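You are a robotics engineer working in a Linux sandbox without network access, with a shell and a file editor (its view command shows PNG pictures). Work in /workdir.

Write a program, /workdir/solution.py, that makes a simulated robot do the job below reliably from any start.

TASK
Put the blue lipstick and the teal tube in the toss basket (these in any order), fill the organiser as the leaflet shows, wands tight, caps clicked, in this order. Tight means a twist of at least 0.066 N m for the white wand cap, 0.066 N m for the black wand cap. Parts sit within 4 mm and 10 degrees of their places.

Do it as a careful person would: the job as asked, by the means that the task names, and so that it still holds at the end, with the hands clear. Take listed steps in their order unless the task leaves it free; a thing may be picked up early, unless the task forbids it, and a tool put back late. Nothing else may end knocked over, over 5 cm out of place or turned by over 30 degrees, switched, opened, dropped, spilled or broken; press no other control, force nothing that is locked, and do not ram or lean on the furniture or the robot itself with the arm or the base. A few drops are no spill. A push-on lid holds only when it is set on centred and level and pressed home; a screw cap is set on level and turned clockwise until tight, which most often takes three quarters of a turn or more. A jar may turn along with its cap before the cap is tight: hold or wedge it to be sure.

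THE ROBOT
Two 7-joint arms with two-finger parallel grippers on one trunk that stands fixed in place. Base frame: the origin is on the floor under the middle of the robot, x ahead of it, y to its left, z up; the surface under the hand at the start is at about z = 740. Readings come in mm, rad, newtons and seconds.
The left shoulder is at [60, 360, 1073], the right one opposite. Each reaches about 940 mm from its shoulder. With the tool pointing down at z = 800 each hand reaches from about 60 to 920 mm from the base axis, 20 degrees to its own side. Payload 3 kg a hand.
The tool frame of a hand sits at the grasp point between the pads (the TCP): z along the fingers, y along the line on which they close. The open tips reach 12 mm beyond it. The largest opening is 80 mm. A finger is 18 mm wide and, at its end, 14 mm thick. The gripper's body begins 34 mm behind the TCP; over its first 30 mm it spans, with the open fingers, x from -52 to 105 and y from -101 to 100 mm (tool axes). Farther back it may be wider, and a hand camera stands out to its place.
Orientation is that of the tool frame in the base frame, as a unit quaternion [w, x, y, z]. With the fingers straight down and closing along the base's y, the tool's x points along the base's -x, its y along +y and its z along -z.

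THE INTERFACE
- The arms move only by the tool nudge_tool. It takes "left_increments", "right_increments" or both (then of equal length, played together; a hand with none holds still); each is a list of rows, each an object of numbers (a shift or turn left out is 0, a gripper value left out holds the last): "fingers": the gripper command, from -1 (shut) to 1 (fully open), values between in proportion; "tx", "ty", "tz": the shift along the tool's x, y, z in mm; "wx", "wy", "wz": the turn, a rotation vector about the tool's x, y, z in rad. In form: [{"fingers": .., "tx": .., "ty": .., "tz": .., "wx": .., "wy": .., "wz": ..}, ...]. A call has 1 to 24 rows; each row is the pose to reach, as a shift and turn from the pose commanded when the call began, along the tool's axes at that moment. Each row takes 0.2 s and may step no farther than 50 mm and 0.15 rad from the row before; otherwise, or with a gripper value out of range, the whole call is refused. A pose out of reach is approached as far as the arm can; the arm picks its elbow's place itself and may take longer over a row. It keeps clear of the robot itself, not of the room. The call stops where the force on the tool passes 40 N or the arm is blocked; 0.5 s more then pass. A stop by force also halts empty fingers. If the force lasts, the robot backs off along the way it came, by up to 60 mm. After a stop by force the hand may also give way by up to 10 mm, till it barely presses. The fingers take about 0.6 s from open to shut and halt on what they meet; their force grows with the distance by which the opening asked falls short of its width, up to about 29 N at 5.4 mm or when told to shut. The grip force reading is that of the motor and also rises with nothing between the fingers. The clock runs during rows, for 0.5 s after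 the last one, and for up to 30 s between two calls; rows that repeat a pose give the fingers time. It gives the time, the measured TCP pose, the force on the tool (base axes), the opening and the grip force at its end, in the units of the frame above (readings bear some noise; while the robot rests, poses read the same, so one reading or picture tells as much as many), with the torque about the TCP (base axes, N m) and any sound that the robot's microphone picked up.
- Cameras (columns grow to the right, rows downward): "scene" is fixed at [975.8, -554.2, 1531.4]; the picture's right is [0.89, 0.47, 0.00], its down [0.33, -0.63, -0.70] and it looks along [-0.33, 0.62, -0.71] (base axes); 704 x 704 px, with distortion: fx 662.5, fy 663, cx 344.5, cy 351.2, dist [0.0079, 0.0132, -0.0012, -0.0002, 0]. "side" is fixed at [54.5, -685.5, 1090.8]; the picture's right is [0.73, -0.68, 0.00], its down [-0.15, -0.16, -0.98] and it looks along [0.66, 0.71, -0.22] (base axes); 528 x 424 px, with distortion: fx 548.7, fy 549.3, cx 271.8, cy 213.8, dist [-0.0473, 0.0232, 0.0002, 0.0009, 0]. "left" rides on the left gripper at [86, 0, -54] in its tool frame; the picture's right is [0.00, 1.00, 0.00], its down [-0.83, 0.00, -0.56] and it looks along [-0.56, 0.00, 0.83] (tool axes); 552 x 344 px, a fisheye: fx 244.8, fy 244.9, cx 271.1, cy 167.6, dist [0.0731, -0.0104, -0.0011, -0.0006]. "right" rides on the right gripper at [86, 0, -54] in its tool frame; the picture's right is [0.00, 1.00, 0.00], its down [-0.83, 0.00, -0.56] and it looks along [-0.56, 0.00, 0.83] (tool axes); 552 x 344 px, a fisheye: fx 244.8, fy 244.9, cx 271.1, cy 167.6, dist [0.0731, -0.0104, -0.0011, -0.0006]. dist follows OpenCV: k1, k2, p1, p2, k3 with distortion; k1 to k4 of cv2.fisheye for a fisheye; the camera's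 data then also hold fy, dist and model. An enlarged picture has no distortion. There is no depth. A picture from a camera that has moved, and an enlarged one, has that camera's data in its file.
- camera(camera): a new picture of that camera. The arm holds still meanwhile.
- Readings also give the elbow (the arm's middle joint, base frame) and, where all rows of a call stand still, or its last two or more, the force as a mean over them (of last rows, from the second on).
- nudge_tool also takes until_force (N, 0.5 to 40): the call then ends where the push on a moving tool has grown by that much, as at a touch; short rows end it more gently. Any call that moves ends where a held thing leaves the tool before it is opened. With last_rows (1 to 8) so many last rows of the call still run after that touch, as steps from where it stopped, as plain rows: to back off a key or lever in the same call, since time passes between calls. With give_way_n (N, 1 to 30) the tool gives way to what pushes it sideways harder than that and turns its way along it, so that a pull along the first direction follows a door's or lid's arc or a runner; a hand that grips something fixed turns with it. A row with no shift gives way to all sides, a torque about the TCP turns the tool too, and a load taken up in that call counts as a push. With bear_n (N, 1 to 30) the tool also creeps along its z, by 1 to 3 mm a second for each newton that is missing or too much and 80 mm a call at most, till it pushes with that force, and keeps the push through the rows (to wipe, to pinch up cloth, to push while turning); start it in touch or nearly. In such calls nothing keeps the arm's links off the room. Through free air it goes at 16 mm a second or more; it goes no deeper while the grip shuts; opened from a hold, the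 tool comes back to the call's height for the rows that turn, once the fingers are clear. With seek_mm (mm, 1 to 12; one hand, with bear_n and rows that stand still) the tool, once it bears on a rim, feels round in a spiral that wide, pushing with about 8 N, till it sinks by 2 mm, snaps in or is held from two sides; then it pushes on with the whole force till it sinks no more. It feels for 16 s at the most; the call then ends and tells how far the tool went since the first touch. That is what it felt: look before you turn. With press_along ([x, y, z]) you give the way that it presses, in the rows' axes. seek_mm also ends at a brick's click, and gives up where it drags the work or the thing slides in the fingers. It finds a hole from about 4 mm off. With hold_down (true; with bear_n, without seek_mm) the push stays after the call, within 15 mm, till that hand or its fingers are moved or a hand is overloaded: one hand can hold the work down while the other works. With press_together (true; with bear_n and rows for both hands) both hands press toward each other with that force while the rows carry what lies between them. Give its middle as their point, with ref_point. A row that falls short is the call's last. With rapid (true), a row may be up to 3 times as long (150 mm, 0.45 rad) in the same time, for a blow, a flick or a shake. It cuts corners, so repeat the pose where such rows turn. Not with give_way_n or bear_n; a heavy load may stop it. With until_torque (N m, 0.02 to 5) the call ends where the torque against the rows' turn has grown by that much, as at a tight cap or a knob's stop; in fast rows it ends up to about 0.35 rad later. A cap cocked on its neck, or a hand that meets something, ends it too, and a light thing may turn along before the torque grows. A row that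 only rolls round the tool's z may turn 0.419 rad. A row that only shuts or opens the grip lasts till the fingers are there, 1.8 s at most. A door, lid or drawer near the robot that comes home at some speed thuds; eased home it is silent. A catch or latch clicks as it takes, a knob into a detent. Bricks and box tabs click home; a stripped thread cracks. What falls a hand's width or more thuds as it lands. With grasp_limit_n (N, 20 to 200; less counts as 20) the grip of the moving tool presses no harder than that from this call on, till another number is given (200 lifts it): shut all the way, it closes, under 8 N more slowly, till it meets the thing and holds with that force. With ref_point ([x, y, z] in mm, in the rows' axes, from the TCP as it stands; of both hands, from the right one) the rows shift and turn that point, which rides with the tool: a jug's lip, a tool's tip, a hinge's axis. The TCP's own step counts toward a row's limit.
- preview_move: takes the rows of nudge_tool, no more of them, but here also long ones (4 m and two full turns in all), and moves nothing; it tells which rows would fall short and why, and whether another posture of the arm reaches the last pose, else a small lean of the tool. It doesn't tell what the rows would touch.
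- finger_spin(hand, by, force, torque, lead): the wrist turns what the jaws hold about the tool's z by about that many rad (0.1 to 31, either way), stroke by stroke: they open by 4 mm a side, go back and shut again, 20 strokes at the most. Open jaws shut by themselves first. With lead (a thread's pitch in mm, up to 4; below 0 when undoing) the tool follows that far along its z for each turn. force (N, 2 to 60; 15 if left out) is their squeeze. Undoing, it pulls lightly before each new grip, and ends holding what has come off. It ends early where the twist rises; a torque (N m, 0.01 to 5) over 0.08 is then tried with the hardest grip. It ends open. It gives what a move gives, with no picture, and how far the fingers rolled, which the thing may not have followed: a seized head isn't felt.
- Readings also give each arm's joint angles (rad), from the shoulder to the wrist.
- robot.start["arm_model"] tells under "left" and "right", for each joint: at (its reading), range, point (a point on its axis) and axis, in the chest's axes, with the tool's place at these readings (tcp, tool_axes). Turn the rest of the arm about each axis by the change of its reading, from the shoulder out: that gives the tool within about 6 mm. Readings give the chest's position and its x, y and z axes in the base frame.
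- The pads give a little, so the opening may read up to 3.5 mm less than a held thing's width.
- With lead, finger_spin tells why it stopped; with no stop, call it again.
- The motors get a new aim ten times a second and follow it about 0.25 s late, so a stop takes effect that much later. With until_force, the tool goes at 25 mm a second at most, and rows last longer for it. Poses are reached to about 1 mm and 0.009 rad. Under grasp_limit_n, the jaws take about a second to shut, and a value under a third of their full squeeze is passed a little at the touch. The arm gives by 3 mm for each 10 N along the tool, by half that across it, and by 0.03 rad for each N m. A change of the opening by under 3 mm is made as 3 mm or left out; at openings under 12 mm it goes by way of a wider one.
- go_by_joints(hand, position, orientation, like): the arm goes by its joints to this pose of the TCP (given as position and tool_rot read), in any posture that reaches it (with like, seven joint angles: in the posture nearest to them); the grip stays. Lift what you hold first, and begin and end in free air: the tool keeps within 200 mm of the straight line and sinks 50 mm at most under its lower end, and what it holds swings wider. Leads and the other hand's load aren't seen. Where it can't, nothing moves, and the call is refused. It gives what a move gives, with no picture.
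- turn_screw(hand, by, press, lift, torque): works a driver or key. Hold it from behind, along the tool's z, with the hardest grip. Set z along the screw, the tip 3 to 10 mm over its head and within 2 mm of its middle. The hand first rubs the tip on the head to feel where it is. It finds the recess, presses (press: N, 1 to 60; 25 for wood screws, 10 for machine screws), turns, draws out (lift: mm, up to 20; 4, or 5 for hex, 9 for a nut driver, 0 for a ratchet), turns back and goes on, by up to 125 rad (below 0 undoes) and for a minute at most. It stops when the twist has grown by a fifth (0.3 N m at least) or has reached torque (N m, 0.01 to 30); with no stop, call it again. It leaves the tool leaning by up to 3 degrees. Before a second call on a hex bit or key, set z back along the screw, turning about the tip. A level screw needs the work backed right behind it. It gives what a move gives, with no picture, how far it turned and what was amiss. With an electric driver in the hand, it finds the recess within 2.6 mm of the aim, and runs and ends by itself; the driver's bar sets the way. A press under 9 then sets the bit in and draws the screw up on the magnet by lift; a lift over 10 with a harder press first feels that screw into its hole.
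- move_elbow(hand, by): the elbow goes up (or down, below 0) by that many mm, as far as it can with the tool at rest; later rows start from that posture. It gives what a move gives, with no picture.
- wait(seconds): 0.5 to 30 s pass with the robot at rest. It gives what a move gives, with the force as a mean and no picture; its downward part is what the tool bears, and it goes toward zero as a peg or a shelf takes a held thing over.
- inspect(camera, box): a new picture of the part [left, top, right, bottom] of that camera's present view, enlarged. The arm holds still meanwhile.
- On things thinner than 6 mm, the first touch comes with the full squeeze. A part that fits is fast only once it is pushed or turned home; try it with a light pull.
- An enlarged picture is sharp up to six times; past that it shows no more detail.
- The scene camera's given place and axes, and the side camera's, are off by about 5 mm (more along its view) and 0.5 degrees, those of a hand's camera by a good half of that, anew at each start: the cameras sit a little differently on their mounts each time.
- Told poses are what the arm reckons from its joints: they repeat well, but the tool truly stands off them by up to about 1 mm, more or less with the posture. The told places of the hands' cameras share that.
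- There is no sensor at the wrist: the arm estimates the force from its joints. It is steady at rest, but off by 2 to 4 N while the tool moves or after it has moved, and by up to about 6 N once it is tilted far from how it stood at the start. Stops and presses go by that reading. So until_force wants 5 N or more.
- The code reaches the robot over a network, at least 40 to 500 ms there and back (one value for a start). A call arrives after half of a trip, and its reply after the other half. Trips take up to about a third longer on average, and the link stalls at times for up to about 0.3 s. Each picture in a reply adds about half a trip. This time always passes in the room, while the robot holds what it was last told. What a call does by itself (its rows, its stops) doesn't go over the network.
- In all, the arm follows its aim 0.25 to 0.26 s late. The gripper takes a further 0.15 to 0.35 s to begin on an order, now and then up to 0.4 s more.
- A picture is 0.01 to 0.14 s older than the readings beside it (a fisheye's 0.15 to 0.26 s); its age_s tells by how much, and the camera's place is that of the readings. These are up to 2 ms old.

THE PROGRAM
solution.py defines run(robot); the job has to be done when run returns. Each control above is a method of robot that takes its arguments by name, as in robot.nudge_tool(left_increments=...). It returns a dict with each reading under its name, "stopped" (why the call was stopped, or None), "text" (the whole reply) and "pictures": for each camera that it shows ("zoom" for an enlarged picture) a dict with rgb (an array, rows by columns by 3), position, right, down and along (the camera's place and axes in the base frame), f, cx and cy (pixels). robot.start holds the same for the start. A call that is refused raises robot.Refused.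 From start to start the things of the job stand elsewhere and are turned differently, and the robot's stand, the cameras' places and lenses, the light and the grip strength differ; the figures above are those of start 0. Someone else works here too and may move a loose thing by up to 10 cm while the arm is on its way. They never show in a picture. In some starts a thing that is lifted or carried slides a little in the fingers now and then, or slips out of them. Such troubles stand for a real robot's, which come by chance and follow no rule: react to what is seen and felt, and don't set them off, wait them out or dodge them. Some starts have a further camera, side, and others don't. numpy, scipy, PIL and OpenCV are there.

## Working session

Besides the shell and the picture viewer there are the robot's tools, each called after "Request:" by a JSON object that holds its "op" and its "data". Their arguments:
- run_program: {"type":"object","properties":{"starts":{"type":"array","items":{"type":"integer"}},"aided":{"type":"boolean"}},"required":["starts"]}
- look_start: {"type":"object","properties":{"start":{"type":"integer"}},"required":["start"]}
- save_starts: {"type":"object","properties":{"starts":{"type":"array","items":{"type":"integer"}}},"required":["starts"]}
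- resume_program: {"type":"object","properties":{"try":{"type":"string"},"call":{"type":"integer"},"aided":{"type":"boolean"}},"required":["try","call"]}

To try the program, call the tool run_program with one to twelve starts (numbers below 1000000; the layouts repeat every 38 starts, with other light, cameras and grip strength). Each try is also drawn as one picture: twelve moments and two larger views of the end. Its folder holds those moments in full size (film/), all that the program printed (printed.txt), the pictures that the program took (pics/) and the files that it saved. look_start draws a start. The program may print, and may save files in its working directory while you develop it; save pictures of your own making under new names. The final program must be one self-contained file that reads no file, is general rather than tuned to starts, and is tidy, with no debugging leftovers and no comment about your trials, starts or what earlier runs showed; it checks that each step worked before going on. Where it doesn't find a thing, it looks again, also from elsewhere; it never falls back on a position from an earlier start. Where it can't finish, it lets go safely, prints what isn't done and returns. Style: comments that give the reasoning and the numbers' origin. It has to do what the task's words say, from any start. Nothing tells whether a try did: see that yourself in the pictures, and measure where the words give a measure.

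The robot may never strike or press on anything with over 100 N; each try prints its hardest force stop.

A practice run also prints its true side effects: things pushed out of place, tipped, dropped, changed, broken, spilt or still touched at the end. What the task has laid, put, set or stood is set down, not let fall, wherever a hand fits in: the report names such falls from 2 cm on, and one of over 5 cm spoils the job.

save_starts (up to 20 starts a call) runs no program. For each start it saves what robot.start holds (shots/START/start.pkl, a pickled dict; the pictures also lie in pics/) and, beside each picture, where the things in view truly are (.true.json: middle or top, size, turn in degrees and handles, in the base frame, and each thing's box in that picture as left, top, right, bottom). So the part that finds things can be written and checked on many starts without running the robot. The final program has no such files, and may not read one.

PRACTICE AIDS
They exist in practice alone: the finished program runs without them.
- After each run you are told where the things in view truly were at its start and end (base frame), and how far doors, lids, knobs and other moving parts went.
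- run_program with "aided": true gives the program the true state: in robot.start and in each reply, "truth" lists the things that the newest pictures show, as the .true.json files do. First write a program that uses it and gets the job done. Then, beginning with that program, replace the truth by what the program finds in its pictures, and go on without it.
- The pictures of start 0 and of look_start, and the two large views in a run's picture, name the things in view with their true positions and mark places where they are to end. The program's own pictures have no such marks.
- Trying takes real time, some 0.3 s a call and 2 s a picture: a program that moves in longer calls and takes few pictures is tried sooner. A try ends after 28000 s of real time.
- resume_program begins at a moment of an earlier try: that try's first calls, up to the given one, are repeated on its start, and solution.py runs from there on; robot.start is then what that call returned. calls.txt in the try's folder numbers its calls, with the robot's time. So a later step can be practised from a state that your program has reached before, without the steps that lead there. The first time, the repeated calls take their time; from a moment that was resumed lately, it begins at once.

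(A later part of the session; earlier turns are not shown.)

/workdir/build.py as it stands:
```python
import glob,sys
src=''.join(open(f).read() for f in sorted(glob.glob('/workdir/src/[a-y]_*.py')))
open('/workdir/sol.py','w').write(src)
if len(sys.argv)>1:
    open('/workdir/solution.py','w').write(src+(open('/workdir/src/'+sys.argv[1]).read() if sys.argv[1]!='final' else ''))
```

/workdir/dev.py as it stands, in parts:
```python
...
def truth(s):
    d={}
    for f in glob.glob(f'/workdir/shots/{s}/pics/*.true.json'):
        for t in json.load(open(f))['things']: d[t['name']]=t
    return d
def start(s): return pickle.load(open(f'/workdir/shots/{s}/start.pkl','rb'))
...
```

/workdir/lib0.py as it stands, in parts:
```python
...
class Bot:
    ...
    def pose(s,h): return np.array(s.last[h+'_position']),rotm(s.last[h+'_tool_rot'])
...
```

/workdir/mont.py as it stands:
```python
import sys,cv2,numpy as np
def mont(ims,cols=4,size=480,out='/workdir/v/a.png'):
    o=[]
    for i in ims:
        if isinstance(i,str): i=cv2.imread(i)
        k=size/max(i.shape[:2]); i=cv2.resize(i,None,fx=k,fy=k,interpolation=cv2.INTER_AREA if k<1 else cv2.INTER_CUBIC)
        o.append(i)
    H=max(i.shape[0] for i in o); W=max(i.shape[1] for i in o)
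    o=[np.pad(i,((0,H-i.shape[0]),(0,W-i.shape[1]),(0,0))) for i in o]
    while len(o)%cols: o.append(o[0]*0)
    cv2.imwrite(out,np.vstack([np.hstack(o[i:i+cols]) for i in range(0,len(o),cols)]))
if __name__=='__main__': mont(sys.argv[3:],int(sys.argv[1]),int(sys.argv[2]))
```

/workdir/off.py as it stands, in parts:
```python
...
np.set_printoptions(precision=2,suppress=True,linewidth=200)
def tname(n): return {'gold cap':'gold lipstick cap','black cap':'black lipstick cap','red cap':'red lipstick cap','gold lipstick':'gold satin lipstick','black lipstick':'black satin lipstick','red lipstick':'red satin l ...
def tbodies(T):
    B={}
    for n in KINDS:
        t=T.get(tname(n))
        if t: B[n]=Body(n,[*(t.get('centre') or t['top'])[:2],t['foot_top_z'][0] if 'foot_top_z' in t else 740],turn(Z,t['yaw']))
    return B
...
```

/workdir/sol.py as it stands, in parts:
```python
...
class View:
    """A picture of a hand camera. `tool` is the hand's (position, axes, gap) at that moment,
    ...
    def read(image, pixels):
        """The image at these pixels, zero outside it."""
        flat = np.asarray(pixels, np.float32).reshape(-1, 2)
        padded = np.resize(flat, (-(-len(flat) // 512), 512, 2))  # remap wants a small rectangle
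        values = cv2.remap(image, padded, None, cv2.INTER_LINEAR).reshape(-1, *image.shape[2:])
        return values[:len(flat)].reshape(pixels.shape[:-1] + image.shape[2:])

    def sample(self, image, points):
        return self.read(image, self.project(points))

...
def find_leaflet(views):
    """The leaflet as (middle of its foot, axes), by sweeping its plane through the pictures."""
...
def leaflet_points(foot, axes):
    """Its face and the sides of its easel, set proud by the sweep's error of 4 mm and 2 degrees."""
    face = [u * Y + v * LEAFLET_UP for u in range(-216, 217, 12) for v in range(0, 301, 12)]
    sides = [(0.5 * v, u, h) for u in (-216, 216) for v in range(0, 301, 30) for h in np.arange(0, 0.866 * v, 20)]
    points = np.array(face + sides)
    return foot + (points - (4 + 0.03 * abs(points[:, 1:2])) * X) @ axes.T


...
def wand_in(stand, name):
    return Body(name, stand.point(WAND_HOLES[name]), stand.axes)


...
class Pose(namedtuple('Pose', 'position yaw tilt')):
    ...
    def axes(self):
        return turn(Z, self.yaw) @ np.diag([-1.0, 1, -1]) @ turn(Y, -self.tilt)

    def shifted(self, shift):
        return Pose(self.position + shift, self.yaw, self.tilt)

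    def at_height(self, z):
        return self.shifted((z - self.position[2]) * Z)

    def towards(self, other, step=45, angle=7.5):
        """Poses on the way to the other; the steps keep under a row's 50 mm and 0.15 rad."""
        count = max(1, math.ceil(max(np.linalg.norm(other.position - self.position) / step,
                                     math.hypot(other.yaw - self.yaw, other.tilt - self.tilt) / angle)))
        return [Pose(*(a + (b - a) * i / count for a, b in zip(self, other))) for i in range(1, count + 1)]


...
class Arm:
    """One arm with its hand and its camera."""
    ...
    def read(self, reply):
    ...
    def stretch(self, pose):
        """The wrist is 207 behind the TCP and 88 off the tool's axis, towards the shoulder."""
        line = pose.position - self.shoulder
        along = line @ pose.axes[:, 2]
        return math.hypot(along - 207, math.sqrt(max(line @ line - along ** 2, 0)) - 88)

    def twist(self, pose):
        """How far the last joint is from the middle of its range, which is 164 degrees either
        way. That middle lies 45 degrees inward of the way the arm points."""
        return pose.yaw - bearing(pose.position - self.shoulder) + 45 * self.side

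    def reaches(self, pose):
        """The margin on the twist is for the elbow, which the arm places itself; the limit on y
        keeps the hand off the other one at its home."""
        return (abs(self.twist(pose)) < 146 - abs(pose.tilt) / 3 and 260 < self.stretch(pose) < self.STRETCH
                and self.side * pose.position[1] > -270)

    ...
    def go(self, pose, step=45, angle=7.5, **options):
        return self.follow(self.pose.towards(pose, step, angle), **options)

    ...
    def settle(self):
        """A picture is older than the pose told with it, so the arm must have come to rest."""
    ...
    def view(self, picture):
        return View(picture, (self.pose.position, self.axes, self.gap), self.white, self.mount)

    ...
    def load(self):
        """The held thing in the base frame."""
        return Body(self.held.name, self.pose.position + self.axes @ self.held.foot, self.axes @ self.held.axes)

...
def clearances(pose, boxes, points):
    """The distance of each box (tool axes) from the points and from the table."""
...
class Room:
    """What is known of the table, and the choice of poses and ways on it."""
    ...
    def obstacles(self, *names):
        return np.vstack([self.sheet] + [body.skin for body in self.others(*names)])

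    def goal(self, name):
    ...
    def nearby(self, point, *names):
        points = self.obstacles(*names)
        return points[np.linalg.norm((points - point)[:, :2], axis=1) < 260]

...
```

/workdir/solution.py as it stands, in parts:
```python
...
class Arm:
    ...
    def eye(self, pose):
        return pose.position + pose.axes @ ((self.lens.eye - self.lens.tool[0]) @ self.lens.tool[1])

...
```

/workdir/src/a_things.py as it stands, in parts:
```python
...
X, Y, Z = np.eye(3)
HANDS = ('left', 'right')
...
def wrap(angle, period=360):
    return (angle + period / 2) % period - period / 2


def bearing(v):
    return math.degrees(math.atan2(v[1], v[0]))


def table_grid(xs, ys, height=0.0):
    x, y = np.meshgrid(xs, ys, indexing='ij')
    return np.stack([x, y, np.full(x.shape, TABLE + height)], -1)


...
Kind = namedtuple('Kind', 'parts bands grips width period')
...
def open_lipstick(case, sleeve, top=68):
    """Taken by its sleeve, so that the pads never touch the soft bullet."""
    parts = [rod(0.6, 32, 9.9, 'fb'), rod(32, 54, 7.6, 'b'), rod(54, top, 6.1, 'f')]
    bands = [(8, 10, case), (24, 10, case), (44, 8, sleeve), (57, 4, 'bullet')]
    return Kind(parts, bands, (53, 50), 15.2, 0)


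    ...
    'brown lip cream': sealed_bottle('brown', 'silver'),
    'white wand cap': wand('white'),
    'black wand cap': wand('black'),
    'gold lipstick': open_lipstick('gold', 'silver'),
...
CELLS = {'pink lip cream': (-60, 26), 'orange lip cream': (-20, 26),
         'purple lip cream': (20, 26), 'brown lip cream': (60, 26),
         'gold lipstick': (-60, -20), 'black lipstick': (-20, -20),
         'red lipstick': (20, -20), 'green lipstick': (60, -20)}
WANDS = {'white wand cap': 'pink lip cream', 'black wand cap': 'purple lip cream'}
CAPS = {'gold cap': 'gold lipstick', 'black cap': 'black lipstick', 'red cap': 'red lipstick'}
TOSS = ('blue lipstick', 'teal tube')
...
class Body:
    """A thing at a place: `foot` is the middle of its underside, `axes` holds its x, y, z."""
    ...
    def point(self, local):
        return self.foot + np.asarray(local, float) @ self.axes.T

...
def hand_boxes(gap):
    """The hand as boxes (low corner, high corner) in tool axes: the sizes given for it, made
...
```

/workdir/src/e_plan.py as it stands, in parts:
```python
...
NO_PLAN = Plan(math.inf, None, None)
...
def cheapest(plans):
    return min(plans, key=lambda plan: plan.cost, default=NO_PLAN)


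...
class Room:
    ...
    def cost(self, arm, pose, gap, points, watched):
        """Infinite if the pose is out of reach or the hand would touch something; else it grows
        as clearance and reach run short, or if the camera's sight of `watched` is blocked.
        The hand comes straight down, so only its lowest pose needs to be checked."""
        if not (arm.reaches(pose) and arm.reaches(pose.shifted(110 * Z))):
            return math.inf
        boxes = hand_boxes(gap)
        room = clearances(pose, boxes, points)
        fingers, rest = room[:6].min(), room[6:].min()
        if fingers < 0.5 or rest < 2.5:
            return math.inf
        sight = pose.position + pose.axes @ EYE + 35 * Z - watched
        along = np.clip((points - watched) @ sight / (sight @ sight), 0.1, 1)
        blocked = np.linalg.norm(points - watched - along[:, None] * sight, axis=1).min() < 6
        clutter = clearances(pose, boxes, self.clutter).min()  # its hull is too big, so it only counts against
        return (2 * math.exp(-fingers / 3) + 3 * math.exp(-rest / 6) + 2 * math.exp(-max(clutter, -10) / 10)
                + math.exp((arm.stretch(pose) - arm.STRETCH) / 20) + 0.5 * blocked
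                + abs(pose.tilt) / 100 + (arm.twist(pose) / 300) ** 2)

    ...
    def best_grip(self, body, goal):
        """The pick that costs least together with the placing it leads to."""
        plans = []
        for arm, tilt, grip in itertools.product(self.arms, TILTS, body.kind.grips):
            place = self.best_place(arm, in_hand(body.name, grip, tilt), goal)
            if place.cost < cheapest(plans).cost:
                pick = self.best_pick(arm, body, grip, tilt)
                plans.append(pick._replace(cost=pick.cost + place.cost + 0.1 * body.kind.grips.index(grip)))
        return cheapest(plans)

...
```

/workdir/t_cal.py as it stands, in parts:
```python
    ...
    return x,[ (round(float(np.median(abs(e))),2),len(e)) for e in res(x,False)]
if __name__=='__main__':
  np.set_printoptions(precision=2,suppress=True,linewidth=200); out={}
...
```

```bash
cd /workdir && export OMP_NUM_THREADS=1 && python - <<'EOF'
s=open('src/e_plan.py').read()
s=s.replace("return min(plans, key=lambda plan: plan.cost, default=NO_PLAN)","return min((NO_PLAN, *plans), key=lambda plan: plan.cost)")
s=s.replace("axis=1).min() < 6","axis=1).min(initial=6) < 6")
s=s.replace("0.1 * body.kind.grips.index(grip)","0.4 * body.kind.grips.index(grip)")
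open('src/e_plan.py','w').write(s)
s=open('src/a_things.py').read()
s=s.replace("return Kind(parts, bands, (53, 50), 15.2, 0)","return Kind(parts, bands, (53, 58), 15.2, 0)")
open('src/a_things.py','w').write(s)
EOF
python build.py && (python t15.py $(seq 0 18) > o1.txt & python t15.py $(seq 19 37) > o2.txt; wait; cat o1.txt o2.txt)
```

```text
 0 org [637  49]  -96 leaf [858 -37] | NONE>l0:0.2+r0:0.3 NONE>l0:0.3+r0:0.3 NONE>FAIL+l0:0.3 l0:0.3 r30:2.0 r0:0.3 r0:1.0 r0:0.5 l30:1.0 l20:1.9 l30:1.6 l20:1.1 l10:0.9 l30:2.8 l0:1.4 13
 1 org [736  65]  -25 leaf [873  63] | l30:2.0 NONE>l0:0.4+r0:0.3 l0:0.3 l0:0.3 l0:2.3 r45:1.5 r-10:1.4 r20:1.3 l-10:1.1 r20:1.9 l20:3.0>l20:0.9+r30:1.7 r20:1.7 l0:0.8 l0:1.4 l0:1.6 11
 2 org [571  50]  146 leaf [903  27] | l45:3.9>l0:0.4+r0:0.3 NONE>l0:0.3+r0:0.3 l0:0.3 r20:1.0 l30:1.3 r10:0.7 l10:0.8 r10:0.7 l-10:0.8 l20:1.8 l30:1.5 NONE>FAIL+l10:0.7 l20:1.2 r0:1.5 l0:1.6 13
 3 org [601 -49] -179 leaf [803   3] | r0:0.3 NONE>l0:0.2+r0:0.3 r-10:0.6 r0:0.3 r20:3.0>r20:1.8+r30:2.0 r0:0.3 r0:0.3 r0:0.3 l-10:1.0 r-10:2.4 l30:1.4 l10:0.7 r0:0.7 l0:1.7 l0:1.4 14
 4 org [668  19]  -94 leaf [860  27] | r0:0.3 l-10:0.7 l0:0.3 r0:0.4 r30:2.3 r0:0.3 r0:1.2 r10:0.6 l-10:0.9 l20:1.9 r30:1.5 l10:0.8 l10:0.9 NONE>FAIL+l0:1.4 l0:1.5 14
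 5 org [763  53] -176 leaf [871 -25] | r0:0.3 NONE>l0:0.4+r0:0.3 r30:2.5 l20:1.2 r-10:5.3>r10:4.3+l30:1.1 r0:0.4 r30:2.4 r10:0.6 l20:3.1>l0:0.2+l20:3.1 l30:2.0 l30:1.6 l10:0.8 l30:5.2>r0:0.7+l20:1.9 l0:1.9 l0:1.5 10
 6 org [684  99]    7 leaf [810  99] | r0:0.3 l20:1.0 l0:0.2 l0:0.3 l-10:1.4 l0:0.3 r0:0.4 r10:0.9 l-10:0.8 r20:2.2 l0:2.1 l0:0.9 l20:1.4 l0:1.6 l0:1.4 12
 7 org [803 186]    4 leaf [ 892 -295] | r0:0.7 l30:1.9 l0:0.8 l10:0.7 NONE>FAIL+l0:2.2 l10:1.1 l45:3.2 l30:2.9 l-10:0.7 l0:2.2 l0:3.2>l0:0.3+l0:3.2 NONE>l0:0.4+FAIL l0:0.7 l30:2.7 l0:2.3 8
 8 org [702 231] -145 leaf [922 159] | l45:3.5>l20:0.8+r0:0.3 NONE>l0:0.4+r0:0.4 l0:0.3 l10:1.0 l20:1.9 l0:0.4 l30:3.6 r30:1.8 l30:1.0 l20:1.9 l30:1.9 l10:0.7 l20:1.1 NONE>FAIL+l0:1.4 l0:1.4 9
 9 org [685  61]  -83 leaf [813  46] | r10:0.7 NONE>l0:0.3+r0:0.3 r10:3.9>r0:2.7+l0:0.3 l10:0.5 NONE>r0:2.2+r30:1.1 l0:0.4 r10:1.5 r0:0.6 l-10:0.9 l30:1.9 l30:1.5 r10:0.8 l10:0.9 l0:1.4 l0:1.5 15
10 org [600 122]  171 leaf [869 117] | NONE>l0:0.3+r10:0.6 NONE>l10:0.5+r0:0.4 r0:0.4 l0:0.3 l20:2.7 r0:0.3 r0:0.7 r0:0.4 l-10:0.9 l20:2.0 l30:1.4 l10:0.7 l0:0.8 l0:1.5 l0:1.4 12
11 org [542  52]  -39 leaf [810  70] | l30:2.0 l45:4.5>l0:0.2+r0:0.3 r0:1.3 l0:0.3 l-10:2.2 r0:0.3 r0:0.3 r0:0.3 l-10:1.1 l0:2.0 r30:1.9 l-10:0.9 l10:1.1 l0:1.4 l0:1.4 14
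12 org [515 178]   61 leaf [827 171] | l10:0.8 l0:1.0 r0:0.5 r0:0.3 l0:2.7 l0:0.3 l0:0.3 l0:0.3 l-10:0.8 l0:2.0 l30:1.6 l-10:0.9 l0:0.7 l0:1.4 l0:1.4 12
13 org [659 112]  172 leaf [863 267] | l20:1.0 l30:1.7 l0:0.3 l0:0.3 l30:1.0 r0:0.3 l20:1.4 r10:0.7 l-10:1.3 l30:2.0 l30:1.5 l10:0.8 l0:0.8 l0:1.4 l0:1.4 11
14 org [633  55]  -89 leaf [822  69] | r0:0.3 l20:0.8 l0:0.3 r0:0.5 r20:2.3 l0:0.3 r0:0.5 r0:0.3 l30:1.0 l20:2.1 r30:1.4 l10:0.8 l0:1.2 l0:1.4 l0:1.4 14
15 org [682 239] -172 leaf [824  69] | l0:0.4 l10:0.7 l10:1.9 l0:0.3 l30:1.1 l0:0.3 l10:0.6 l20:1.0 l-10:0.9 l20:1.9 l20:2.0 l10:0.8 l0:0.8 l30:4.4>r0:1.0+l0:1.4 l0:1.4 9
16 org [806 154]  180 leaf [920 183] | r20:0.9 l20:0.8 NONE>FAIL+l20:1.4 l20:0.8 l30:2.5 l20:0.9 l45:5.0 r30:2.3 NONE>l0:0.2+FAIL l20:2.4 l30:1.4 l10:0.9 l30:2.5 l20:2.2 l10:1.9 6
17 org [602  91]  -91 leaf [821  87] | l0:0.3 l0:0.3 l0:0.3 l0:0.3 l-10:1.3 r0:0.3 r0:0.5 r0:0.3 l30:1.0 l20:2.1 l30:1.5 l10:0.8 l0:0.8 l10:2.2 l0:2.1 14
18 org [687  88] -147 leaf [822 135] | l20:2.6 l-10:1.4 l0:0.4 l0:0.3 l0:3.1>l0:0.3+l0:3.0 r0:0.3 l0:0.9 r0:0.4 l30:0.9 l20:1.9 l30:1.5 l10:0.7 l0:0.8 l0:1.5 l0:1.4 10
19 org [549  53]  -85 leaf [867  82] | l10:0.8 l20:1.0 l20:0.8 r20:0.9 r30:1.0 r0:0.3 r0:0.4 r0:0.4 l20:1.6 l20:1.9 l30:1.7 l10:0.8 r0:0.8 l0:1.4 l0:1.4 12
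20 org [764 121]   80 leaf [844   9] | l0:0.3 l0:0.4 NONE>r20:0.7+l0:0.3 l0:0.4 l-10:1.4 l10:0.6 r-10:1.6 r30:1.5 l0:1.7 l0:2.3 l0:2.2 l0:1.2 l0:1.4 l10:2.7 l0:1.7 8
21 org [646 109]  -90 leaf [817 117] | l0:0.3 l0:0.4 l0:0.3 l0:0.2 NONE>r10:1.5+l0:2.9 l0:0.3 l0:0.5 l10:0.7 l30:1.0 l20:2.3 l30:1.5 l10:0.8 l0:0.8 l10:1.9 l0:1.4 13
22 org [622   6]  -40 leaf [922 243] | NONE>l0:0.2+r0:0.3 r45:3.2>l0:0.3+r0:0.3 r10:1.9 r0:0.3 r45:3.5>l30:1.3+r30:1.1 r0:0.4 r0:0.8 r10:0.6 l-10:0.9 l0:2.0 l30:3.0 l20:1.2 NONE>FAIL+l0:0.7 l0:1.6 l0:1.4 15
23 org [543 197] -167 leaf [866  69] | l20:1.0 NONE>FAIL+r0:0.3 l0:0.3 l0:0.3 l30:1.1 r10:0.9 r0:0.8 r0:0.4 l-10:1.0 l20:1.9 l30:1.7 l10:0.7 l10:0.8 l20:2.3 l0:1.4 12
24 org [662 -30] -174 leaf [909  -1] | r10:0.7 l10:0.7 r-10:0.7 r0:0.3 l20:1.4 r20:1.1 r0:0.8 r0:0.5 l30:0.9 NONE>r20:1.7+l20:1.8 l30:1.6 l30:1.3 r0:0.8 l0:1.5 l0:1.4 14
25 org [661  18]   -2 leaf [868 243] | r0:0.3 NONE>l0:0.3+r0:0.3 r0:0.6 r0:0.3 l-10:1.5 l0:0.5 r0:0.7 r0:0.5 l-10:0.7 l0:2.1 l0:2.0 l0:1.0 l0:0.8 r10:3.0>r10:2.0+l0:1.4 l0:1.5 14
26 org [506   2] -127 leaf [814 195] | l0:0.6 l30:1.5 l10:0.8 r0:0.3 l20:1.7 r0:0.3 r0:0.3 r0:0.3 l30:1.0 l20:1.9 l30:1.5 l10:0.8 r0:0.8 r0:1.4 l0:1.4 15
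27 org [598  49]  -86 leaf [806  27] | r10:0.7 NONE>l0:0.2+r0:0.3 r20:1.7 l0:0.3 l-10:1.4 l0:0.2 r0:0.4 r0:0.3 l-10:1.0 l20:1.9 l30:1.7 r20:1.0 l0:0.8 l0:1.4 l0:1.4 14
28 org [823  10]   87 leaf [734 -31] | l0:0.4 NONE>FAIL+r0:0.3 NONE>l-10:1.6+FAIL NONE>r0:0.3+FAIL NONE>r10:0.6+FAIL NONE>r30:1.0+FAIL NONE NONE NONE>l10:0.6+FAIL NONE>l0:0.2+FAIL NONE>l0:0.2+FAIL NONE>l0:0.2+FAIL NONE>l0:0.3+FAIL NONE>l20:1.1+FAIL NONE>l0:0.3+FAIL 9
29 org [764 108]  -92 leaf [897  58] | r20:0.9 NONE>l20:1.0+r0:0.3 l0:0.8 l10:0.6 l0:2.3 l20:1.1 l45:4.0 r30:1.7 NONE>FAIL+l30:1.0 l20:1.9 l30:1.5 r20:1.0 l10:0.8 l0:1.5 l0:1.5 9
30 org [625 119] -179 leaf [800  94] | l20:2.3 l30:2.5 l0:0.3 l0:0.3 l30:3.1>r0:2.5+l30:1.1 r0:0.3 l0:0.3 r0:0.3 l30:1.1 l20:2.1 l30:1.4 l10:0.7 l0:0.9 l0:1.4 l0:1.5 13
31 org [549 189]  -72 leaf [817 117] | l0:0.3 l0:0.3 l0:0.6 l0:0.2 l-10:1.1 l0:0.3 l10:0.8 r0:0.4 l-10:1.0 l20:2.0 r30:1.5 l-10:0.9 l10:1.3 l0:1.5 l0:1.4 13
32 org [765 100]   66 leaf [857  93] | l30:1.7 NONE>l0:0.5+r0:0.3 r20:1.8 l0:0.3 l30:1.4 l0:0.5 r0:0.9 r20:1.4 l0:1.6 l0:2.6 l0:2.5 l0:1.4 l10:1.8 l0:1.8 l0:2.1 7
33 org [709  64]  -34 leaf [882 123] | r0:0.3 l20:1.8 l0:0.4 r10:0.7 NONE>r20:4.0+l-10:1.6 r20:1.0 r20:3.0 r20:1.1 l-10:0.9 l-10:2.2 r30:1.5 l20:1.6 r10:1.2 l0:1.4 l0:1.5 11
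34 org [707  10]  -27 leaf [918  39] | r45:3.0>l0:0.3+r0:0.3 NONE>l0:0.3+r0:0.3 r10:0.6 r0:0.5 NONE>FAIL+l0:1.9 r20:0.9 r10:1.5 r10:0.8 l-10:0.7 l30:3.0 r30:1.5 l20:2.3 l0:0.7 l0:1.5 r0:1.5 11
35 org [625  59]   96 leaf [866  64] | l0:0.3 l30:1.4 NONE>FAIL+l0:0.2 r0:0.3 l30:1.0 r0:0.4 r0:0.3 r0:0.3 l-10:1.0 l20:2.0 l30:1.6 l10:0.8 l0:0.8 r20:2.7 l0:1.4 13
36 org [694 -26]  -91 leaf [799 -61] | r0:0.3 r30:1.8 l0:0.4 r0:0.4 NONE>r0:4.2+l0:2.2 r0:0.3 r0:2.1 r0:0.4 l-10:1.0 l20:2.0 r30:1.4 r0:1.7 l0:0.8 l0:1.5 NONE>FAIL+r0:1.4 16
37 org [595  57]  -90 leaf [811  33] | r20:1.0 r20:1.1 l0:0.3 r0:0.3 r30:1.1 r0:0.3 r0:0.3 r0:0.3 l-10:1.0 r0:2.1 r30:1.5 l10:0.9 l10:1.5 l0:1.4 l0:1.4 14
```

```bash
cd /workdir && export OMP_NUM_THREADS=1 && cat > t16.py <<'EOF'
# leaflet of each layout from the start pictures (hands + scene), kept for the offline planner test
from off import *
from dev import start
class R:
    def __init__(s,st): s.start=st
LL={}
for s in range(38):
    st=start(s); arms=[Arm(R(st),h) for h in HANDS]; V=[]
    for a in arms:
        a.white=np.median(st['pictures'][a.hand]['rgb'][60:220,100:450].reshape(-1,3),0); V.append(a.view(st['pictures'][a.hand]))
    L=find_leaflet(V)
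    p=st['pictures']['scene']; v=View(p,(np.array([0,0,-9000.]),np.eye(3),0),np.median(p['rgb'][250:450,250:450].reshape(-1,3),0),np.zeros(6)); v.usable[:]=30*0+1
    old=sol.blend
    def blend2(views,image_of,points): return views[0].sample(image_of(views[0]),points)
    sol.blend=blend2; L2=find_leaflet([v]); sol.blend=old
    print(s,L[0][:2].round(),round(bearing(L[1][:,0])),L2[0][:2].round(),round(bearing(L2[1][:,0])),end=' | ' if s%2==0 else '\n'); LL[s]=L,L2
pickle.dump(LL,open('leaflets.pkl','wb'))
EOF
python t16.py
```

```text
0 [859. -38.] -2 [886. -38.] -1 | 1 [873.  64.] -3 [860.  64.] 0
2 [904.  28.] -4 [893.  28.] 0 | 3 [803.   4.] -3 [803.  -8.] -2
4 [860.  28.] -1 [890.  46.] 0 | 5 [872. -26.] -3 [884. -26.] -4
6 [810. 100.] -2 [812. 118.] -4 | 7 [ 892. -296.] 1 [914. 196.] -2
8 [922. 160.] -4 [923. 148.] 0 | 9 [813.  46.] 0 [812.  46.] -3
10 [869. 118.] -1 [872. 130.] -2 | 11 [810.  70.] 0 [816.  76.] -2
12 [827. 172.] -1 [830. 172.] 0 | 13 [864. 267.] -4 [869. 148.] -2
14 [822.  70.] -2 [822.  70.] -2 | 15 [825.  70.] -4 [847. 178.] -4
16 [920. 184.] -2 [931. 202.] -2 | 17 [822.  88.] -1 [803.  94.] -2
18 [822. 136.] -4 [809. 154.] -3 | 19 [867.  82.] 0 [865.  94.] 1
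20 [844.  10.] -2 [850.  10.] 1 | 21 [818. 118.] 1 [808. 124.] -2
22 [922. 243.] -4 [923.  88.] 0 | 23 [866.  70.] -2 [855.  70.] -1
24 [910.  -2.] -1 [904.  10.] 1 | 25 [868. 243.] -4 [860. 124.] 0
26 [815. 196.] -4 [823.  70.] 0 | 27 [807.  28.] -2 [814.  22.] -1
28 [735. -32.] -2 [921.  34.] -2 | 29 [897.  58.] 0 [901.  70.] -1
30 [800.  94.] 0 [813. 100.] 0 | 31 [818. 118.] 1 [819. 142.] -1
32 [858.  94.] -3 [859.  88.] -1 | 33 [883. 124.] -4 [1012.  -98.] -4
34 [919.  40.] -4 [928.  40.] -1 | 35 [866.  64.] 0 [871.  76.] -1
36 [799. -62.] 4 [822. -62.] 2 | 37 [811.  34.] -2 [826.  46.] -2
```

```bash
cd /workdir && export OMP_NUM_THREADS=1 && cat > t17.py <<'EOF'
from off import *
from dev import start
class R:
    def __init__(s,st): s.start=st
LL=pickle.load(open('leaflets.pkl','rb'))
ORDER=[*TOSS,*list(CELLS)[:4],*WANDS,*list(CELLS)[4:],*CAPS]
def setup(s,upto=None):
    st=start(s); arms=[Arm(R(st),h) for h in HANDS]; T=truth(s); B=tbodies(T); room=Room(arms); room.things=B
    B['stand']=Body('stand',B['white wand cap'].point((22.5,0,-12)),B['white wand cap'].axes); B['black wand cap']=wand_in(B['stand'],'black wand cap')
    L=LL[s][s in(7,13,15,22,25,26,28)]; room.leaflet=L=(L[0],np.eye(3)); room.sheet=leaflet_points(*L); room.clear=table_grid(np.arange(370,700,10.),np.arange(-300,300,10.)).reshape(-1,3)
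    for n in ORDER[:ORDER.index(upto) if upto else 0]: B[n]=Body(n,room.goal(n).foot-(3.7*Z if n in WANDS else 0),B['organiser'].axes)
    return room
def draw(room,c,title):
    im=np.full((400,400,3),255,np.uint8); px=lambda p:(int(200-(p[1]-c[1])*1.2),int(200-(p[0]-c[0])*1.2))
    P=room.obstacles()
    for p in P[np.argsort(P[:,2])]: cv2.circle(im,px(p),1,(int(max(0,255-(p[2]-740)*2.2)),0,int(min(255,(p[2]-740)*2.2))),-1)
    cv2.circle(im,px(c),20,(0,200,0),1); cv2.putText(im,title,(3,390),0,.45,(0,0,0)); return im
if __name__=='__main__':
  ims=[]
  for s,i in((0,2),(2,11),(4,13),(7,4),(8,13),(16,2),(22,12),(23,1),(29,8),(34,4),(35,2),(36,14)):
    n=ORDER[i]; room=setup(s,n); b=room.things[n]; best=[]
    for grip in b.kind.grips:
      for tilt in (-20,-10,0,10,20,30,45):
        for yaw in (range(-180,180,5) if not b.kind.period else [wrap(b.yaw+t+k) for t in range(0,360,b.kind.period) for k in(-12,0,12)]):
            p=Pose(b.point(grip*Z),yaw,tilt); c=clearances(p,hand_boxes(b.kind.width+12),room.nearby(b.foot,n))
            st=min(a.stretch(p) for a in room.arms); rc=any(a.reaches(p._replace(yaw=yaw+k)) and a.reaches(p._replace(yaw=yaw+k).shifted(110*Z)) for a in room.arms for k in(-360,0,360))
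            best.append((round(min(c[:6].min()+2,c[6:].min()),1),int(c.argmin()),grip,tilt,round(yaw),round(st),rc))
    best.sort(reverse=True); print(s,n,b.foot[:2].round(),'best',str(best[0]).replace('np.float64',''),'reachable',str([x for x in best if x[-1]][:1]).replace('np.float64',''))
    ims.append(draw(room,b.foot,'%d %s'%(s,n)))
  mont(ims,4,400)
EOF
python t17.py
```

```text
0 pink lip cream [813. -51.] best ((9.6), 6, 57, -20, -127, 678, False) reachable [((-4.7), 6, 53, 30, -37, 690, True)]
2 green lipstick [949. 309.] best ((30.0), 0, 74, 45, -40, 719, False) reachable []
4 black cap [804.   7.] best ((17.4), 8, 42, -10, 150, 709, False) reachable [((10.1), 12, 42, -20, 175, 685, True)]
7 purple lip cream [866. -24.] best ((19.9), 10, 57, -10, 1, 822, False) reachable [((-12.1), 7, 57, 45, 1, 695, True)]
8 black cap [879. -42.] best ((24.9), 9, 42, 0, 0, 795, False) reachable [((-2.8), 6, 42, 45, 5, 703, True)]
16 pink lip cream [892.  67.] best ((14.2), 6, 57, 20, -24, 737, False) reachable [((-5.1), 8, 57, 45, -12, 701, True)]
22 gold cap [886. -15.] best ((30.0), 0, 42, 10, 5, 781, False) reachable []
23 teal tube [835. 243.] best ((-5.7), 6, 58, 45, -74, 662, True) reachable [((-5.7), 6, 58, 45, -74, 662, True)]
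29 gold lipstick [854.  59.] best ((17.8), 12, 58, -20, 0, 834, False) reachable [((-5.2), 11, 58, 30, -5, 686, True)]
34 purple lip cream [879. -86.] best ((10.9), 6, 57, -10, -22, 806, False) reachable [((-11.5), 10, 57, 45, 56, 697, True)]
35 pink lip cream [ 841. -130.] best ((6.4), 9, 57, -10, 1, 764, False) reachable [((6.2), 9, 57, -20, 157, 683, True)]
36 red cap [781.  46.] best ((0.9), 7, 42, 0, -15, 704, True) reachable [((0.9), 7, 42, 0, -15, 704, True)]
```

View /workdir/v/a.png

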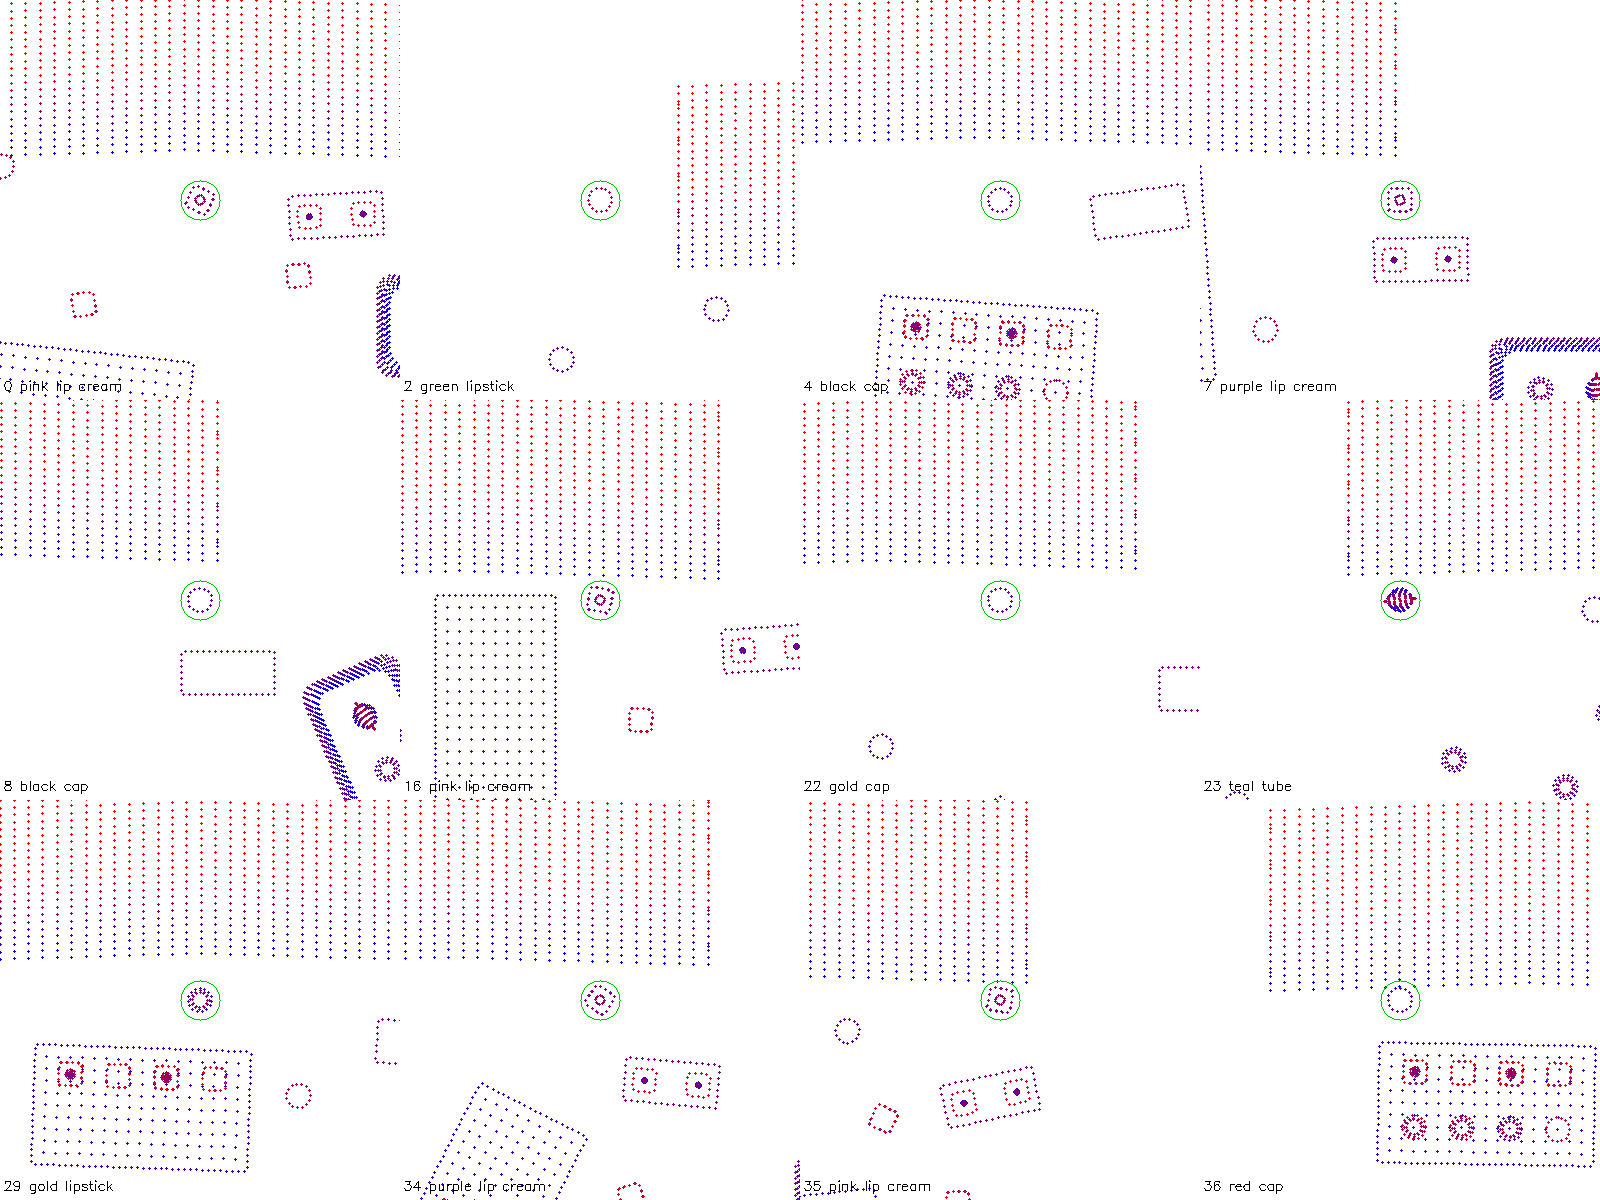

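```bash
cd /workdir && cat > src/z_reach.py <<'EOF'


def run(robot):
    import pickle
    rng=np.random.default_rng(1); out=[]
    print(list(robot.camera(camera='left').keys())); print(list(robot.inspect(camera='left',box=[100,100,200,200]).keys()))
    for h in ('right','left'):
        a=Arm(robot,h); a.go(a.home); a.settle(); print(a.pose)
    for h in HANDS:
        a=Arm(robot,h); a.settle(); n=0
        while n<170:
            p=Pose(np.array([rng.uniform(450,960),a.side*rng.uniform(-200,450),rng.uniform(780,850)]),rng.uniform(-300,300),float(rng.choice([-60,-45,-30,-20,-10,0,10,20,30,45,60])))
            s,t=a.stretch(p),a.twist(p)
            if s>725 or abs(t)>185: continue
            if not (n%2 and s>695 and abs(t)<120 or not n%2 and s<700 and abs(t)>120): continue
            n+=1
            P=a.pose.towards(p.at_height(950),300,40)+[p]
            rows=[dict(zip(('tx','ty','tz','wx','wy','wz'),map(float,(*(q.position-a.pose.position)@a.axes,*Rotation.from_matrix(a.axes.T@q.axes).as_rotvec())))) for q in P]
            try: r=robot.preview_move(**{h+'_increments':rows})['text']
            except robot.Refused as e: r='REFUSED '+str(e)
            out.append((h,tuple(p),s,t,len(rows),r))
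    pickle.dump(out,open('reach.pkl','wb'))
EOF
python build.py z_reach.py
```

```text
(no output)
```

Request:
{"op": "run_program", "data": {"starts": [0], "aided": true}}

```text
start 0: the program ran to its end; ended at 58 s after 351 calls; force stops 0; side effects: none; picture: runs/014_start0/film.png
truly, at the start (base frame, mm): blue lipstick middle [538.0, 403.0, 770.0], turned 148.0 degrees; toss basket top [708.0, -265.0, 742.0], turned -90.0 degrees; teal tube middle [761.0, 260.0, 781.0], turned -60.0 degrees; marble organiser middle [637.0, 49.0, 755.0], turned -96.0 degrees; gold satin lipstick middle [792.0, 201.0, 774.0], turned -144.0 degrees; black satin lipstick middle [755.0, 411.0, 774.0], turned 113.0 degrees; red satin lipstick middle [540.0, 274.0, 774.0], turned 26.0 degrees; green satin lipstick middle [841.0, 114.0, 778.0], turned 145.0 degrees; pink lip cream middle [813.0, -51.0, 773.0], turned 65.0 degrees; orange lip cream middle [726.0, 46.0, 789.0], turned -82.0 degrees; purple lip cream middle [836.0, -271.0, 773.0], turned 130.0 degrees; brown lip cream middle [750.0, -133.0, 789.0], turned -84.0 degrees; gold lipstick cap middle [543.0, 73.0, 762.0], turned -74.0 degrees; black lipstick cap middle [908.0, 314.0, 762.0], turned 101.0 degrees; red lipstick cap middle [756.0, 323.0, 762.0], turned -19.0 degrees; white wand cap middle [799.0, -142.0, 795.0], turned -87.0 degrees
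truly, at the end (base frame, mm): blue lipstick middle [538.0, 403.0, 770.0], turned 148.0 degrees; toss basket top [708.0, -265.0, 742.0], turned -90.0 degrees; teal tube middle [761.0, 260.0, 781.0], turned -60.0 degrees; marble organiser middle [637.0, 49.0, 755.0], turned -96.0 degrees; gold satin lipstick middle [792.0, 201.0, 774.0], turned -144.0 degrees; black satin lipstick middle [755.0, 411.0, 774.0], turned 113.0 degrees; red satin lipstick middle [540.0, 274.0, 774.0], turned 26.0 degrees; green satin lipstick middle [841.0, 114.0, 778.0], turned 145.0 degrees; pink lip cream middle [813.0, -51.0, 773.0], turned 65.0 degrees; orange lip cream middle [726.0, 46.0, 789.0], turned -82.0 degrees; purple lip cream middle [836.0, -271.0, 773.0], turned 130.0 degrees; brown lip cream middle [750.0, -133.0, 789.0], turned -84.0 degrees; gold lipstick cap middle [543.0, 73.0, 762.0], turned -74.0 degrees; black lipstick cap middle [908.0, 314.0, 762.0], turned 101.0 degrees; red lipstick cap middle [756.0, 323.0, 762.0], turned -19.0 degrees; white wand cap middle [799.0, -142.0, 795.0], turned -87.0 degrees
['stopped', 'text', 'taken', 'truth', 'pictures']
['stopped', 'text', '4.27 times; it has an f, cx and cy of its own', 'truth', 'pictures']
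Pose(position=array([ 329.9, -499.9, 1030.5]), yaw=0.11459152082900914, tilt=0.0)
Pose(position=array([ 331. ,  499.7, 1030.3]), yaw=0.0, tilt=-0.0)
```

```bash
cd /workdir && python - <<'EOF'
import pickle,collections,re,numpy as np
O=pickle.load(open('runs/014_start0/reach.pkl','rb'))
c=collections.Counter(re.sub(r'[-\d.]+','#',o[-1])[:260] for o in O)
for k,v in c.most_common(8): print(v,k.replace('\n',' / '))
EOF
```

```text
246 every row is in reach
13 right hand would fall short: row #, # (row #: the arm is stretched; short by # mm and # rad; no clear posture reaches the last pose from here; it does with the tool turned by [#, #, #] rad about the base axes)
13 right hand would fall short: row #, # (row #: joint # at its end (# is at the shoulder); short by # mm and # rad; another posture of the arm reaches the last pose)
12 left hand would fall short: row #, # (row #: joint # at its end (# is at the shoulder); short by # mm and # rad; another posture of the arm reaches the last pose)
8 right hand would fall short: row #, # (row #: joint #, # at its end (# is at the shoulder); short by # mm and # rad; another posture of the arm reaches the last pose)
6 right hand would fall short: row # (row #: the arm is stretched; short by # mm and # rad; another posture of the arm reaches the last pose)
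6 right hand would fall short: row # (row #: the arm is stretched; short by # mm and # rad; no clear posture reaches the last pose from here)
4 left hand would fall short: row #, #, # (row #: joint # at its end (# is at the shoulder); short by # mm and # rad; another posture of the arm reaches the last pose)
```

```bash
cd /workdir && python - <<'EOF'
import pickle,collections,re,numpy as np
O=pickle.load(open('runs/014_start0/reach.pkl','rb'))
ok=lambda o:'every row' in o[-1]
for h in('left','right'):
    S=sorted([o for o in O if o[0]==h and abs(o[3])<120],key=lambda o:o[2])
    print(h,'stretch',' '.join('%d%s'%(o[2],'' if ok(o) else 'X(t%d,w%d)'%(o[1][2],o[3])) for o in S))
    for sg in(1,-1):
        S=sorted([o for o in O if o[0]==h and o[3]*sg>120],key=lambda o:abs(o[3]))
        print(h,'twist',' '.join('%d/%d%s'%(o[3],o[1][2],'' if ok(o) else 'X') for o in S))
for o in O:
    if not ok(o) and o[2]<712 and abs(o[3])<140: print(o[0],o[1][0].round(),round(o[1][1]),o[1][2],round(o[2]),round(o[3]),o[4],o[-1][:150])
EOF
```

```text
left stretch 695 695 695 695 695 696 696 696 697 697 698 698 699 699 699 699 700 700 700 700 700 701 701 701 702 702 702 702 703 703 703 704 704 705 705 705 705 706X(t-45,w-107) 706 706 706 706 706 707 707 707 708 709X(t20,w-115) 710 711 712 712 712 712 712 713 713 714 714 714 715 715 716 716 716 717 717X(t45,w-100) 717 717 718 718 718 719 719 719 720 721 722X(t-30,w44) 722X(t-45,w64) 722X(t30,w17) 724X(t30,w-21) 724X(t60,w83) 724X(t-30,w-103) 724X(t60,w-44) 724X(t-60,w6)
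left twist 122/-20 123/0 123/45 124/-30 128/-10 129/-45 132/45 134/-45 134/60 134/-60 137/-20 139/60 139/-45 142/60 143/0 144/-45 145/-10 148/10 150/-30 153/-60 153/0 154/-45 155/60 157/-60 160/30 160/30 163/-60 163/-45 164/0 165/20 167/-60 167/30 167/10 168/20 169/0 171/20 171/-30 178/60 178/0 179/-20 179/-45 181/-45 182/45
left twist -120/-10 -120/-10 -121/-60 -121/-60 -123/-60 -124/45 -125/-60X -125/10 -128/-45X -128/-10X -129/-10X -138/-20X -139/0X -139/0X -143/-45 -146/-60X -146/-20X -146/0X -147/-10X -148/-20X -149/20X -149/-45X -152/0X -155/-30X -156/0X -158/-20 -158/-45 -159/-30 -160/30X -161/10X -162/-60 -162/-20X -163/0X -167/45X -167/30 -172/-10X -173/-60 -178/-60 -180/0X -181/0 -182/60 -182/-60
right stretch 695 695 695 695 696 696 696 697 697 697 698 699 699 699 699 700 701 702 702X(t-45,w112) 703 703 703 703 703 704 704 704 704 704 705 706 707 708 708 708 708 708 709 709 709 710 711 711 711 713 713 713 714 714 716 716X(t-20,w-17) 716 716 716 717 717 717X(t-20,w14) 719X(t10,w46) 719X(t-30,w-68) 719 719 720 720 720X(t-45,w98) 720X(t30,w-17) 721X(t60,w-34) 721X(t-20,w88) 721X(t30,w76) 721X(t0,w-68) 722X(t20,w99) 722X(t45,w-23) 722X(t10,w-64) 722X(t0,w-67) 722X(t10,w16) 722X(t-30,w-68) 722X(t0,w48) 722X(t-20,w-92) 723X(t-45,w-4) 724X(t45,w118) 724X(t0,w60) 724X(t45,w-9) 724X(t-45,w68) 724X(t-45,w-67) 724X(t-30,w-108) 724X(t-45,w-109)
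right twist 123/20X 124/-30 127/20X 128/30 131/-20 131/0X 132/45X 135/-60X 135/-20X 135/-10X 136/-45 138/0X 138/0X 139/10 140/-10X 141/-20X 143/-10X 146/0X 147/0X 150/-30 151/-30X 152/10X 152/45X 152/20 154/-30 154/45X 156/10X 157/-10X 157/-45 158/-45X 158/-30 160/0X 165/-20X 169/45X 169/10X 169/-45X 171/-30X 172/-30X 175/-20X 177/10X 177/-45 180/-20X 181/0X
right twist -120/10 -120/-60 -123/45 -123/60 -124/-20 -125/0 -130/-45 -131/30 -137/10 -139/0 -139/20 -140/-60 -140/-30 -140/45 -141/-30 -142/0 -148/-20 -148/10 -150/-45 -150/30 -150/10 -151/0 -151/0 -152/-60 -153/-10 -153/10 -154/0 -154/30 -158/-10 -158/-60 -159/-10 -162/60 -164/10 -165/-20 -166/-20 -171/-20 -172/-45 -172/-20 -176/60 -179/-60 -179/45 -180/-30
left [ 466. -192.  808.] -237 -20.0 542 -138 7 left hand would fall short: row 5, 6, 7 (row 5: joint 7 at its end (1 is at the shoulder); short by 16.0 mm and 0.768 rad; another posture of the arm 
left [755.  88. 799.] -196 -10.0 630 -129 6 left hand would fall short: row 5, 6 (row 5: joint 7 at its end (1 is at the shoulder); short by 12.0 mm and 0.576 rad; another posture of the arm rea
left [731.  32. 835.] -199 -45.0 560 -128 7 left hand would fall short: row 6 (row 6: joint 7 at its end (1 is at the shoulder); short by 1.0 mm and 0.07 rad; another posture of the arm reaches 
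left [817. -92. 799.] -183 -45.0 706 -108 6 left hand would fall short: row 5 (row 5: the arm is stretched; short by 121.0 mm and 4.346 rad; another posture of the arm reaches the last pose)
left [475. 268. 789.] -183 -60.0 298 -125 6 left hand would fall short: row 6 (row 6: joint 5, 7 at its end (1 is at the shoulder); short by 93.0 mm and 0.0 rad; another posture of the arm reach
left [747.  68. 782.] -207 0.0 664 -139 7 left hand would fall short: row 6, 7 (row 6: joint 7 at its end (1 is at the shoulder); short by 9.0 mm and 0.489 rad; another posture of the arm reac
left [680. -91. 829.] -221 0.0 679 -140 7 left hand would fall short: row 5, 6, 7 (row 5: joint 7 at its end (1 is at the shoulder); short by 18.0 mm and 0.873 rad; another posture of the arm 
left [735.  98. 807.] -181 20.0 709 -115 6 left hand would fall short: row 5, 6 (row 5: joint 7 at its end (1 is at the shoulder); short by 20.0 mm and 0.977 rad; another posture of the arm rea
left [635. -80. 794.] -211 -10.0 609 -129 7 left hand would fall short: row 6, 7 (row 6: joint 7 at its end (1 is at the shoulder); short by 11.0 mm and 0.559 rad; another posture of the arm rea
right [ 886. -219.  802.] 190 -60.0 661 135 6 right hand would fall short: row 5 (row 5: the arm is stretched; short by 82.0 mm and 3.63 rad; another posture of the arm reaches the last pose)
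right [868.  19. 849.] 183 -45.0 703 113 6 right hand would fall short: row 5 (row 5: the arm is stretched; short by 120.0 mm and 4.468 rad; another posture of the arm reaches the last pose)
right [ 563. -246.  816.] 181 20.0 503 123 6 right hand would fall short: row 5, 6 (row 5: joint 2, 7 at its end (1 is at the shoulder); short by 6.0 mm and 0.401 rad; another posture of the arm 
right [ 739. -313.  831.] 185 -20.0 533 136 6 right hand would fall short: row 5, 6 (row 5: joint 7 at its end (1 is at the shoulder); short by 6.0 mm and 0.279 rad; another posture of the arm rea
right [559.   0. 847.] 208 20.0 603 127 7 right hand would fall short: row 6, 7 (row 6: joint 2, 7 at its end (1 is at the shoulder); short by 8.0 mm and 0.506 rad; another posture of the arm 
right [526.  81. 792.] 220 0.0 559 132 7 right hand would fall short: row 5, 6, 7 (row 5: joint 2, 7 at its end (1 is at the shoulder); short by 17.0 mm and 0.855 rad; another posture of the 
right [ 822. -362.  788.] 181 -10.0 647 136 6 right hand would fall short: row 5, 6 (row 5: joint 7 at its end (1 is at the shoulder); short by 9.0 mm and 0.524 rad; another posture of the arm rea
right [457. -60. 825.] 220 0.0 412 138 7 right hand would fall short: row 5, 6, 7 (row 5: joint 2, 7 at its end (1 is at the shoulder); short by 10.0 mm and 0.611 rad; another posture of the 
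right [ 596. -292.  840.] 184 45.0 625 132 6 right hand would fall short: row 5, 6 (row 5: joint 2, 7 at its end (1 is at the shoulder); short by 5.0 mm and 0.262 rad; another posture of the arm 
right [ 537. -261.  811.] 196 0.0 403 139 6 right hand would fall short: row 5, 6 (row 5: joint 2, 7 at its end (1 is at the shoulder); short by 2.0 mm and 0.122 rad; another posture of the arm 
```

```bash
cd /workdir && cat > src/z_reach.py <<'EOF'


def run(robot):
    import pickle
    rng=np.random.default_rng(2); out=[]
    A={h:Arm(robot,h) for h in HANDS}
    for a in A.values(): a.go(a.home)
    for h,a in A.items():
        a.go(Pose(np.array([600,150.*a.side,1000]),-120*a.side,0)); a.settle(); n=0
        while n<130:
            p=Pose(np.array([rng.uniform(500,960),a.side*rng.uniform(-200,450),rng.uniform(780,850)]),rng.uniform(-280,280),float(rng.choice([-60,-45,-30,-20,-10,0,10,20,30,45])))
            s,t=a.stretch(p),a.twist(p)
            if s>714 or s<(640 if n%2 else 400) or not 125<-t*a.side<195: continue
            n+=1
            P=a.pose.towards(p.at_height(930),300,40)+[p]
            rows=[dict(zip(('tx','ty','tz','wx','wy','wz'),map(float,(*(q.position-a.pose.position)@a.axes,*Rotation.from_matrix(a.axes.T@q.axes).as_rotvec())))) for q in P]
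            try: r=robot.preview_move(**{h+'_increments':rows})['text']
            except robot.Refused as e: r='REFUSED '+str(e)
            out.append((h,tuple(p),s,t,len(rows),r))
        a.go(a.home)
    for h in HANDS:
        S=sorted([o for o in out if o[0]==h],key=lambda o:abs(o[3]))
        print(h,'twist',' '.join('%d/%d%s'%(abs(o[3]),o[1][2],'' if 'every row' in o[-1] else 'X%d'%o[2]) for o in S))
    pickle.dump(out,open('reach.pkl','wb'))
EOF
python build.py z_reach.py
```

```text
(no output)
```

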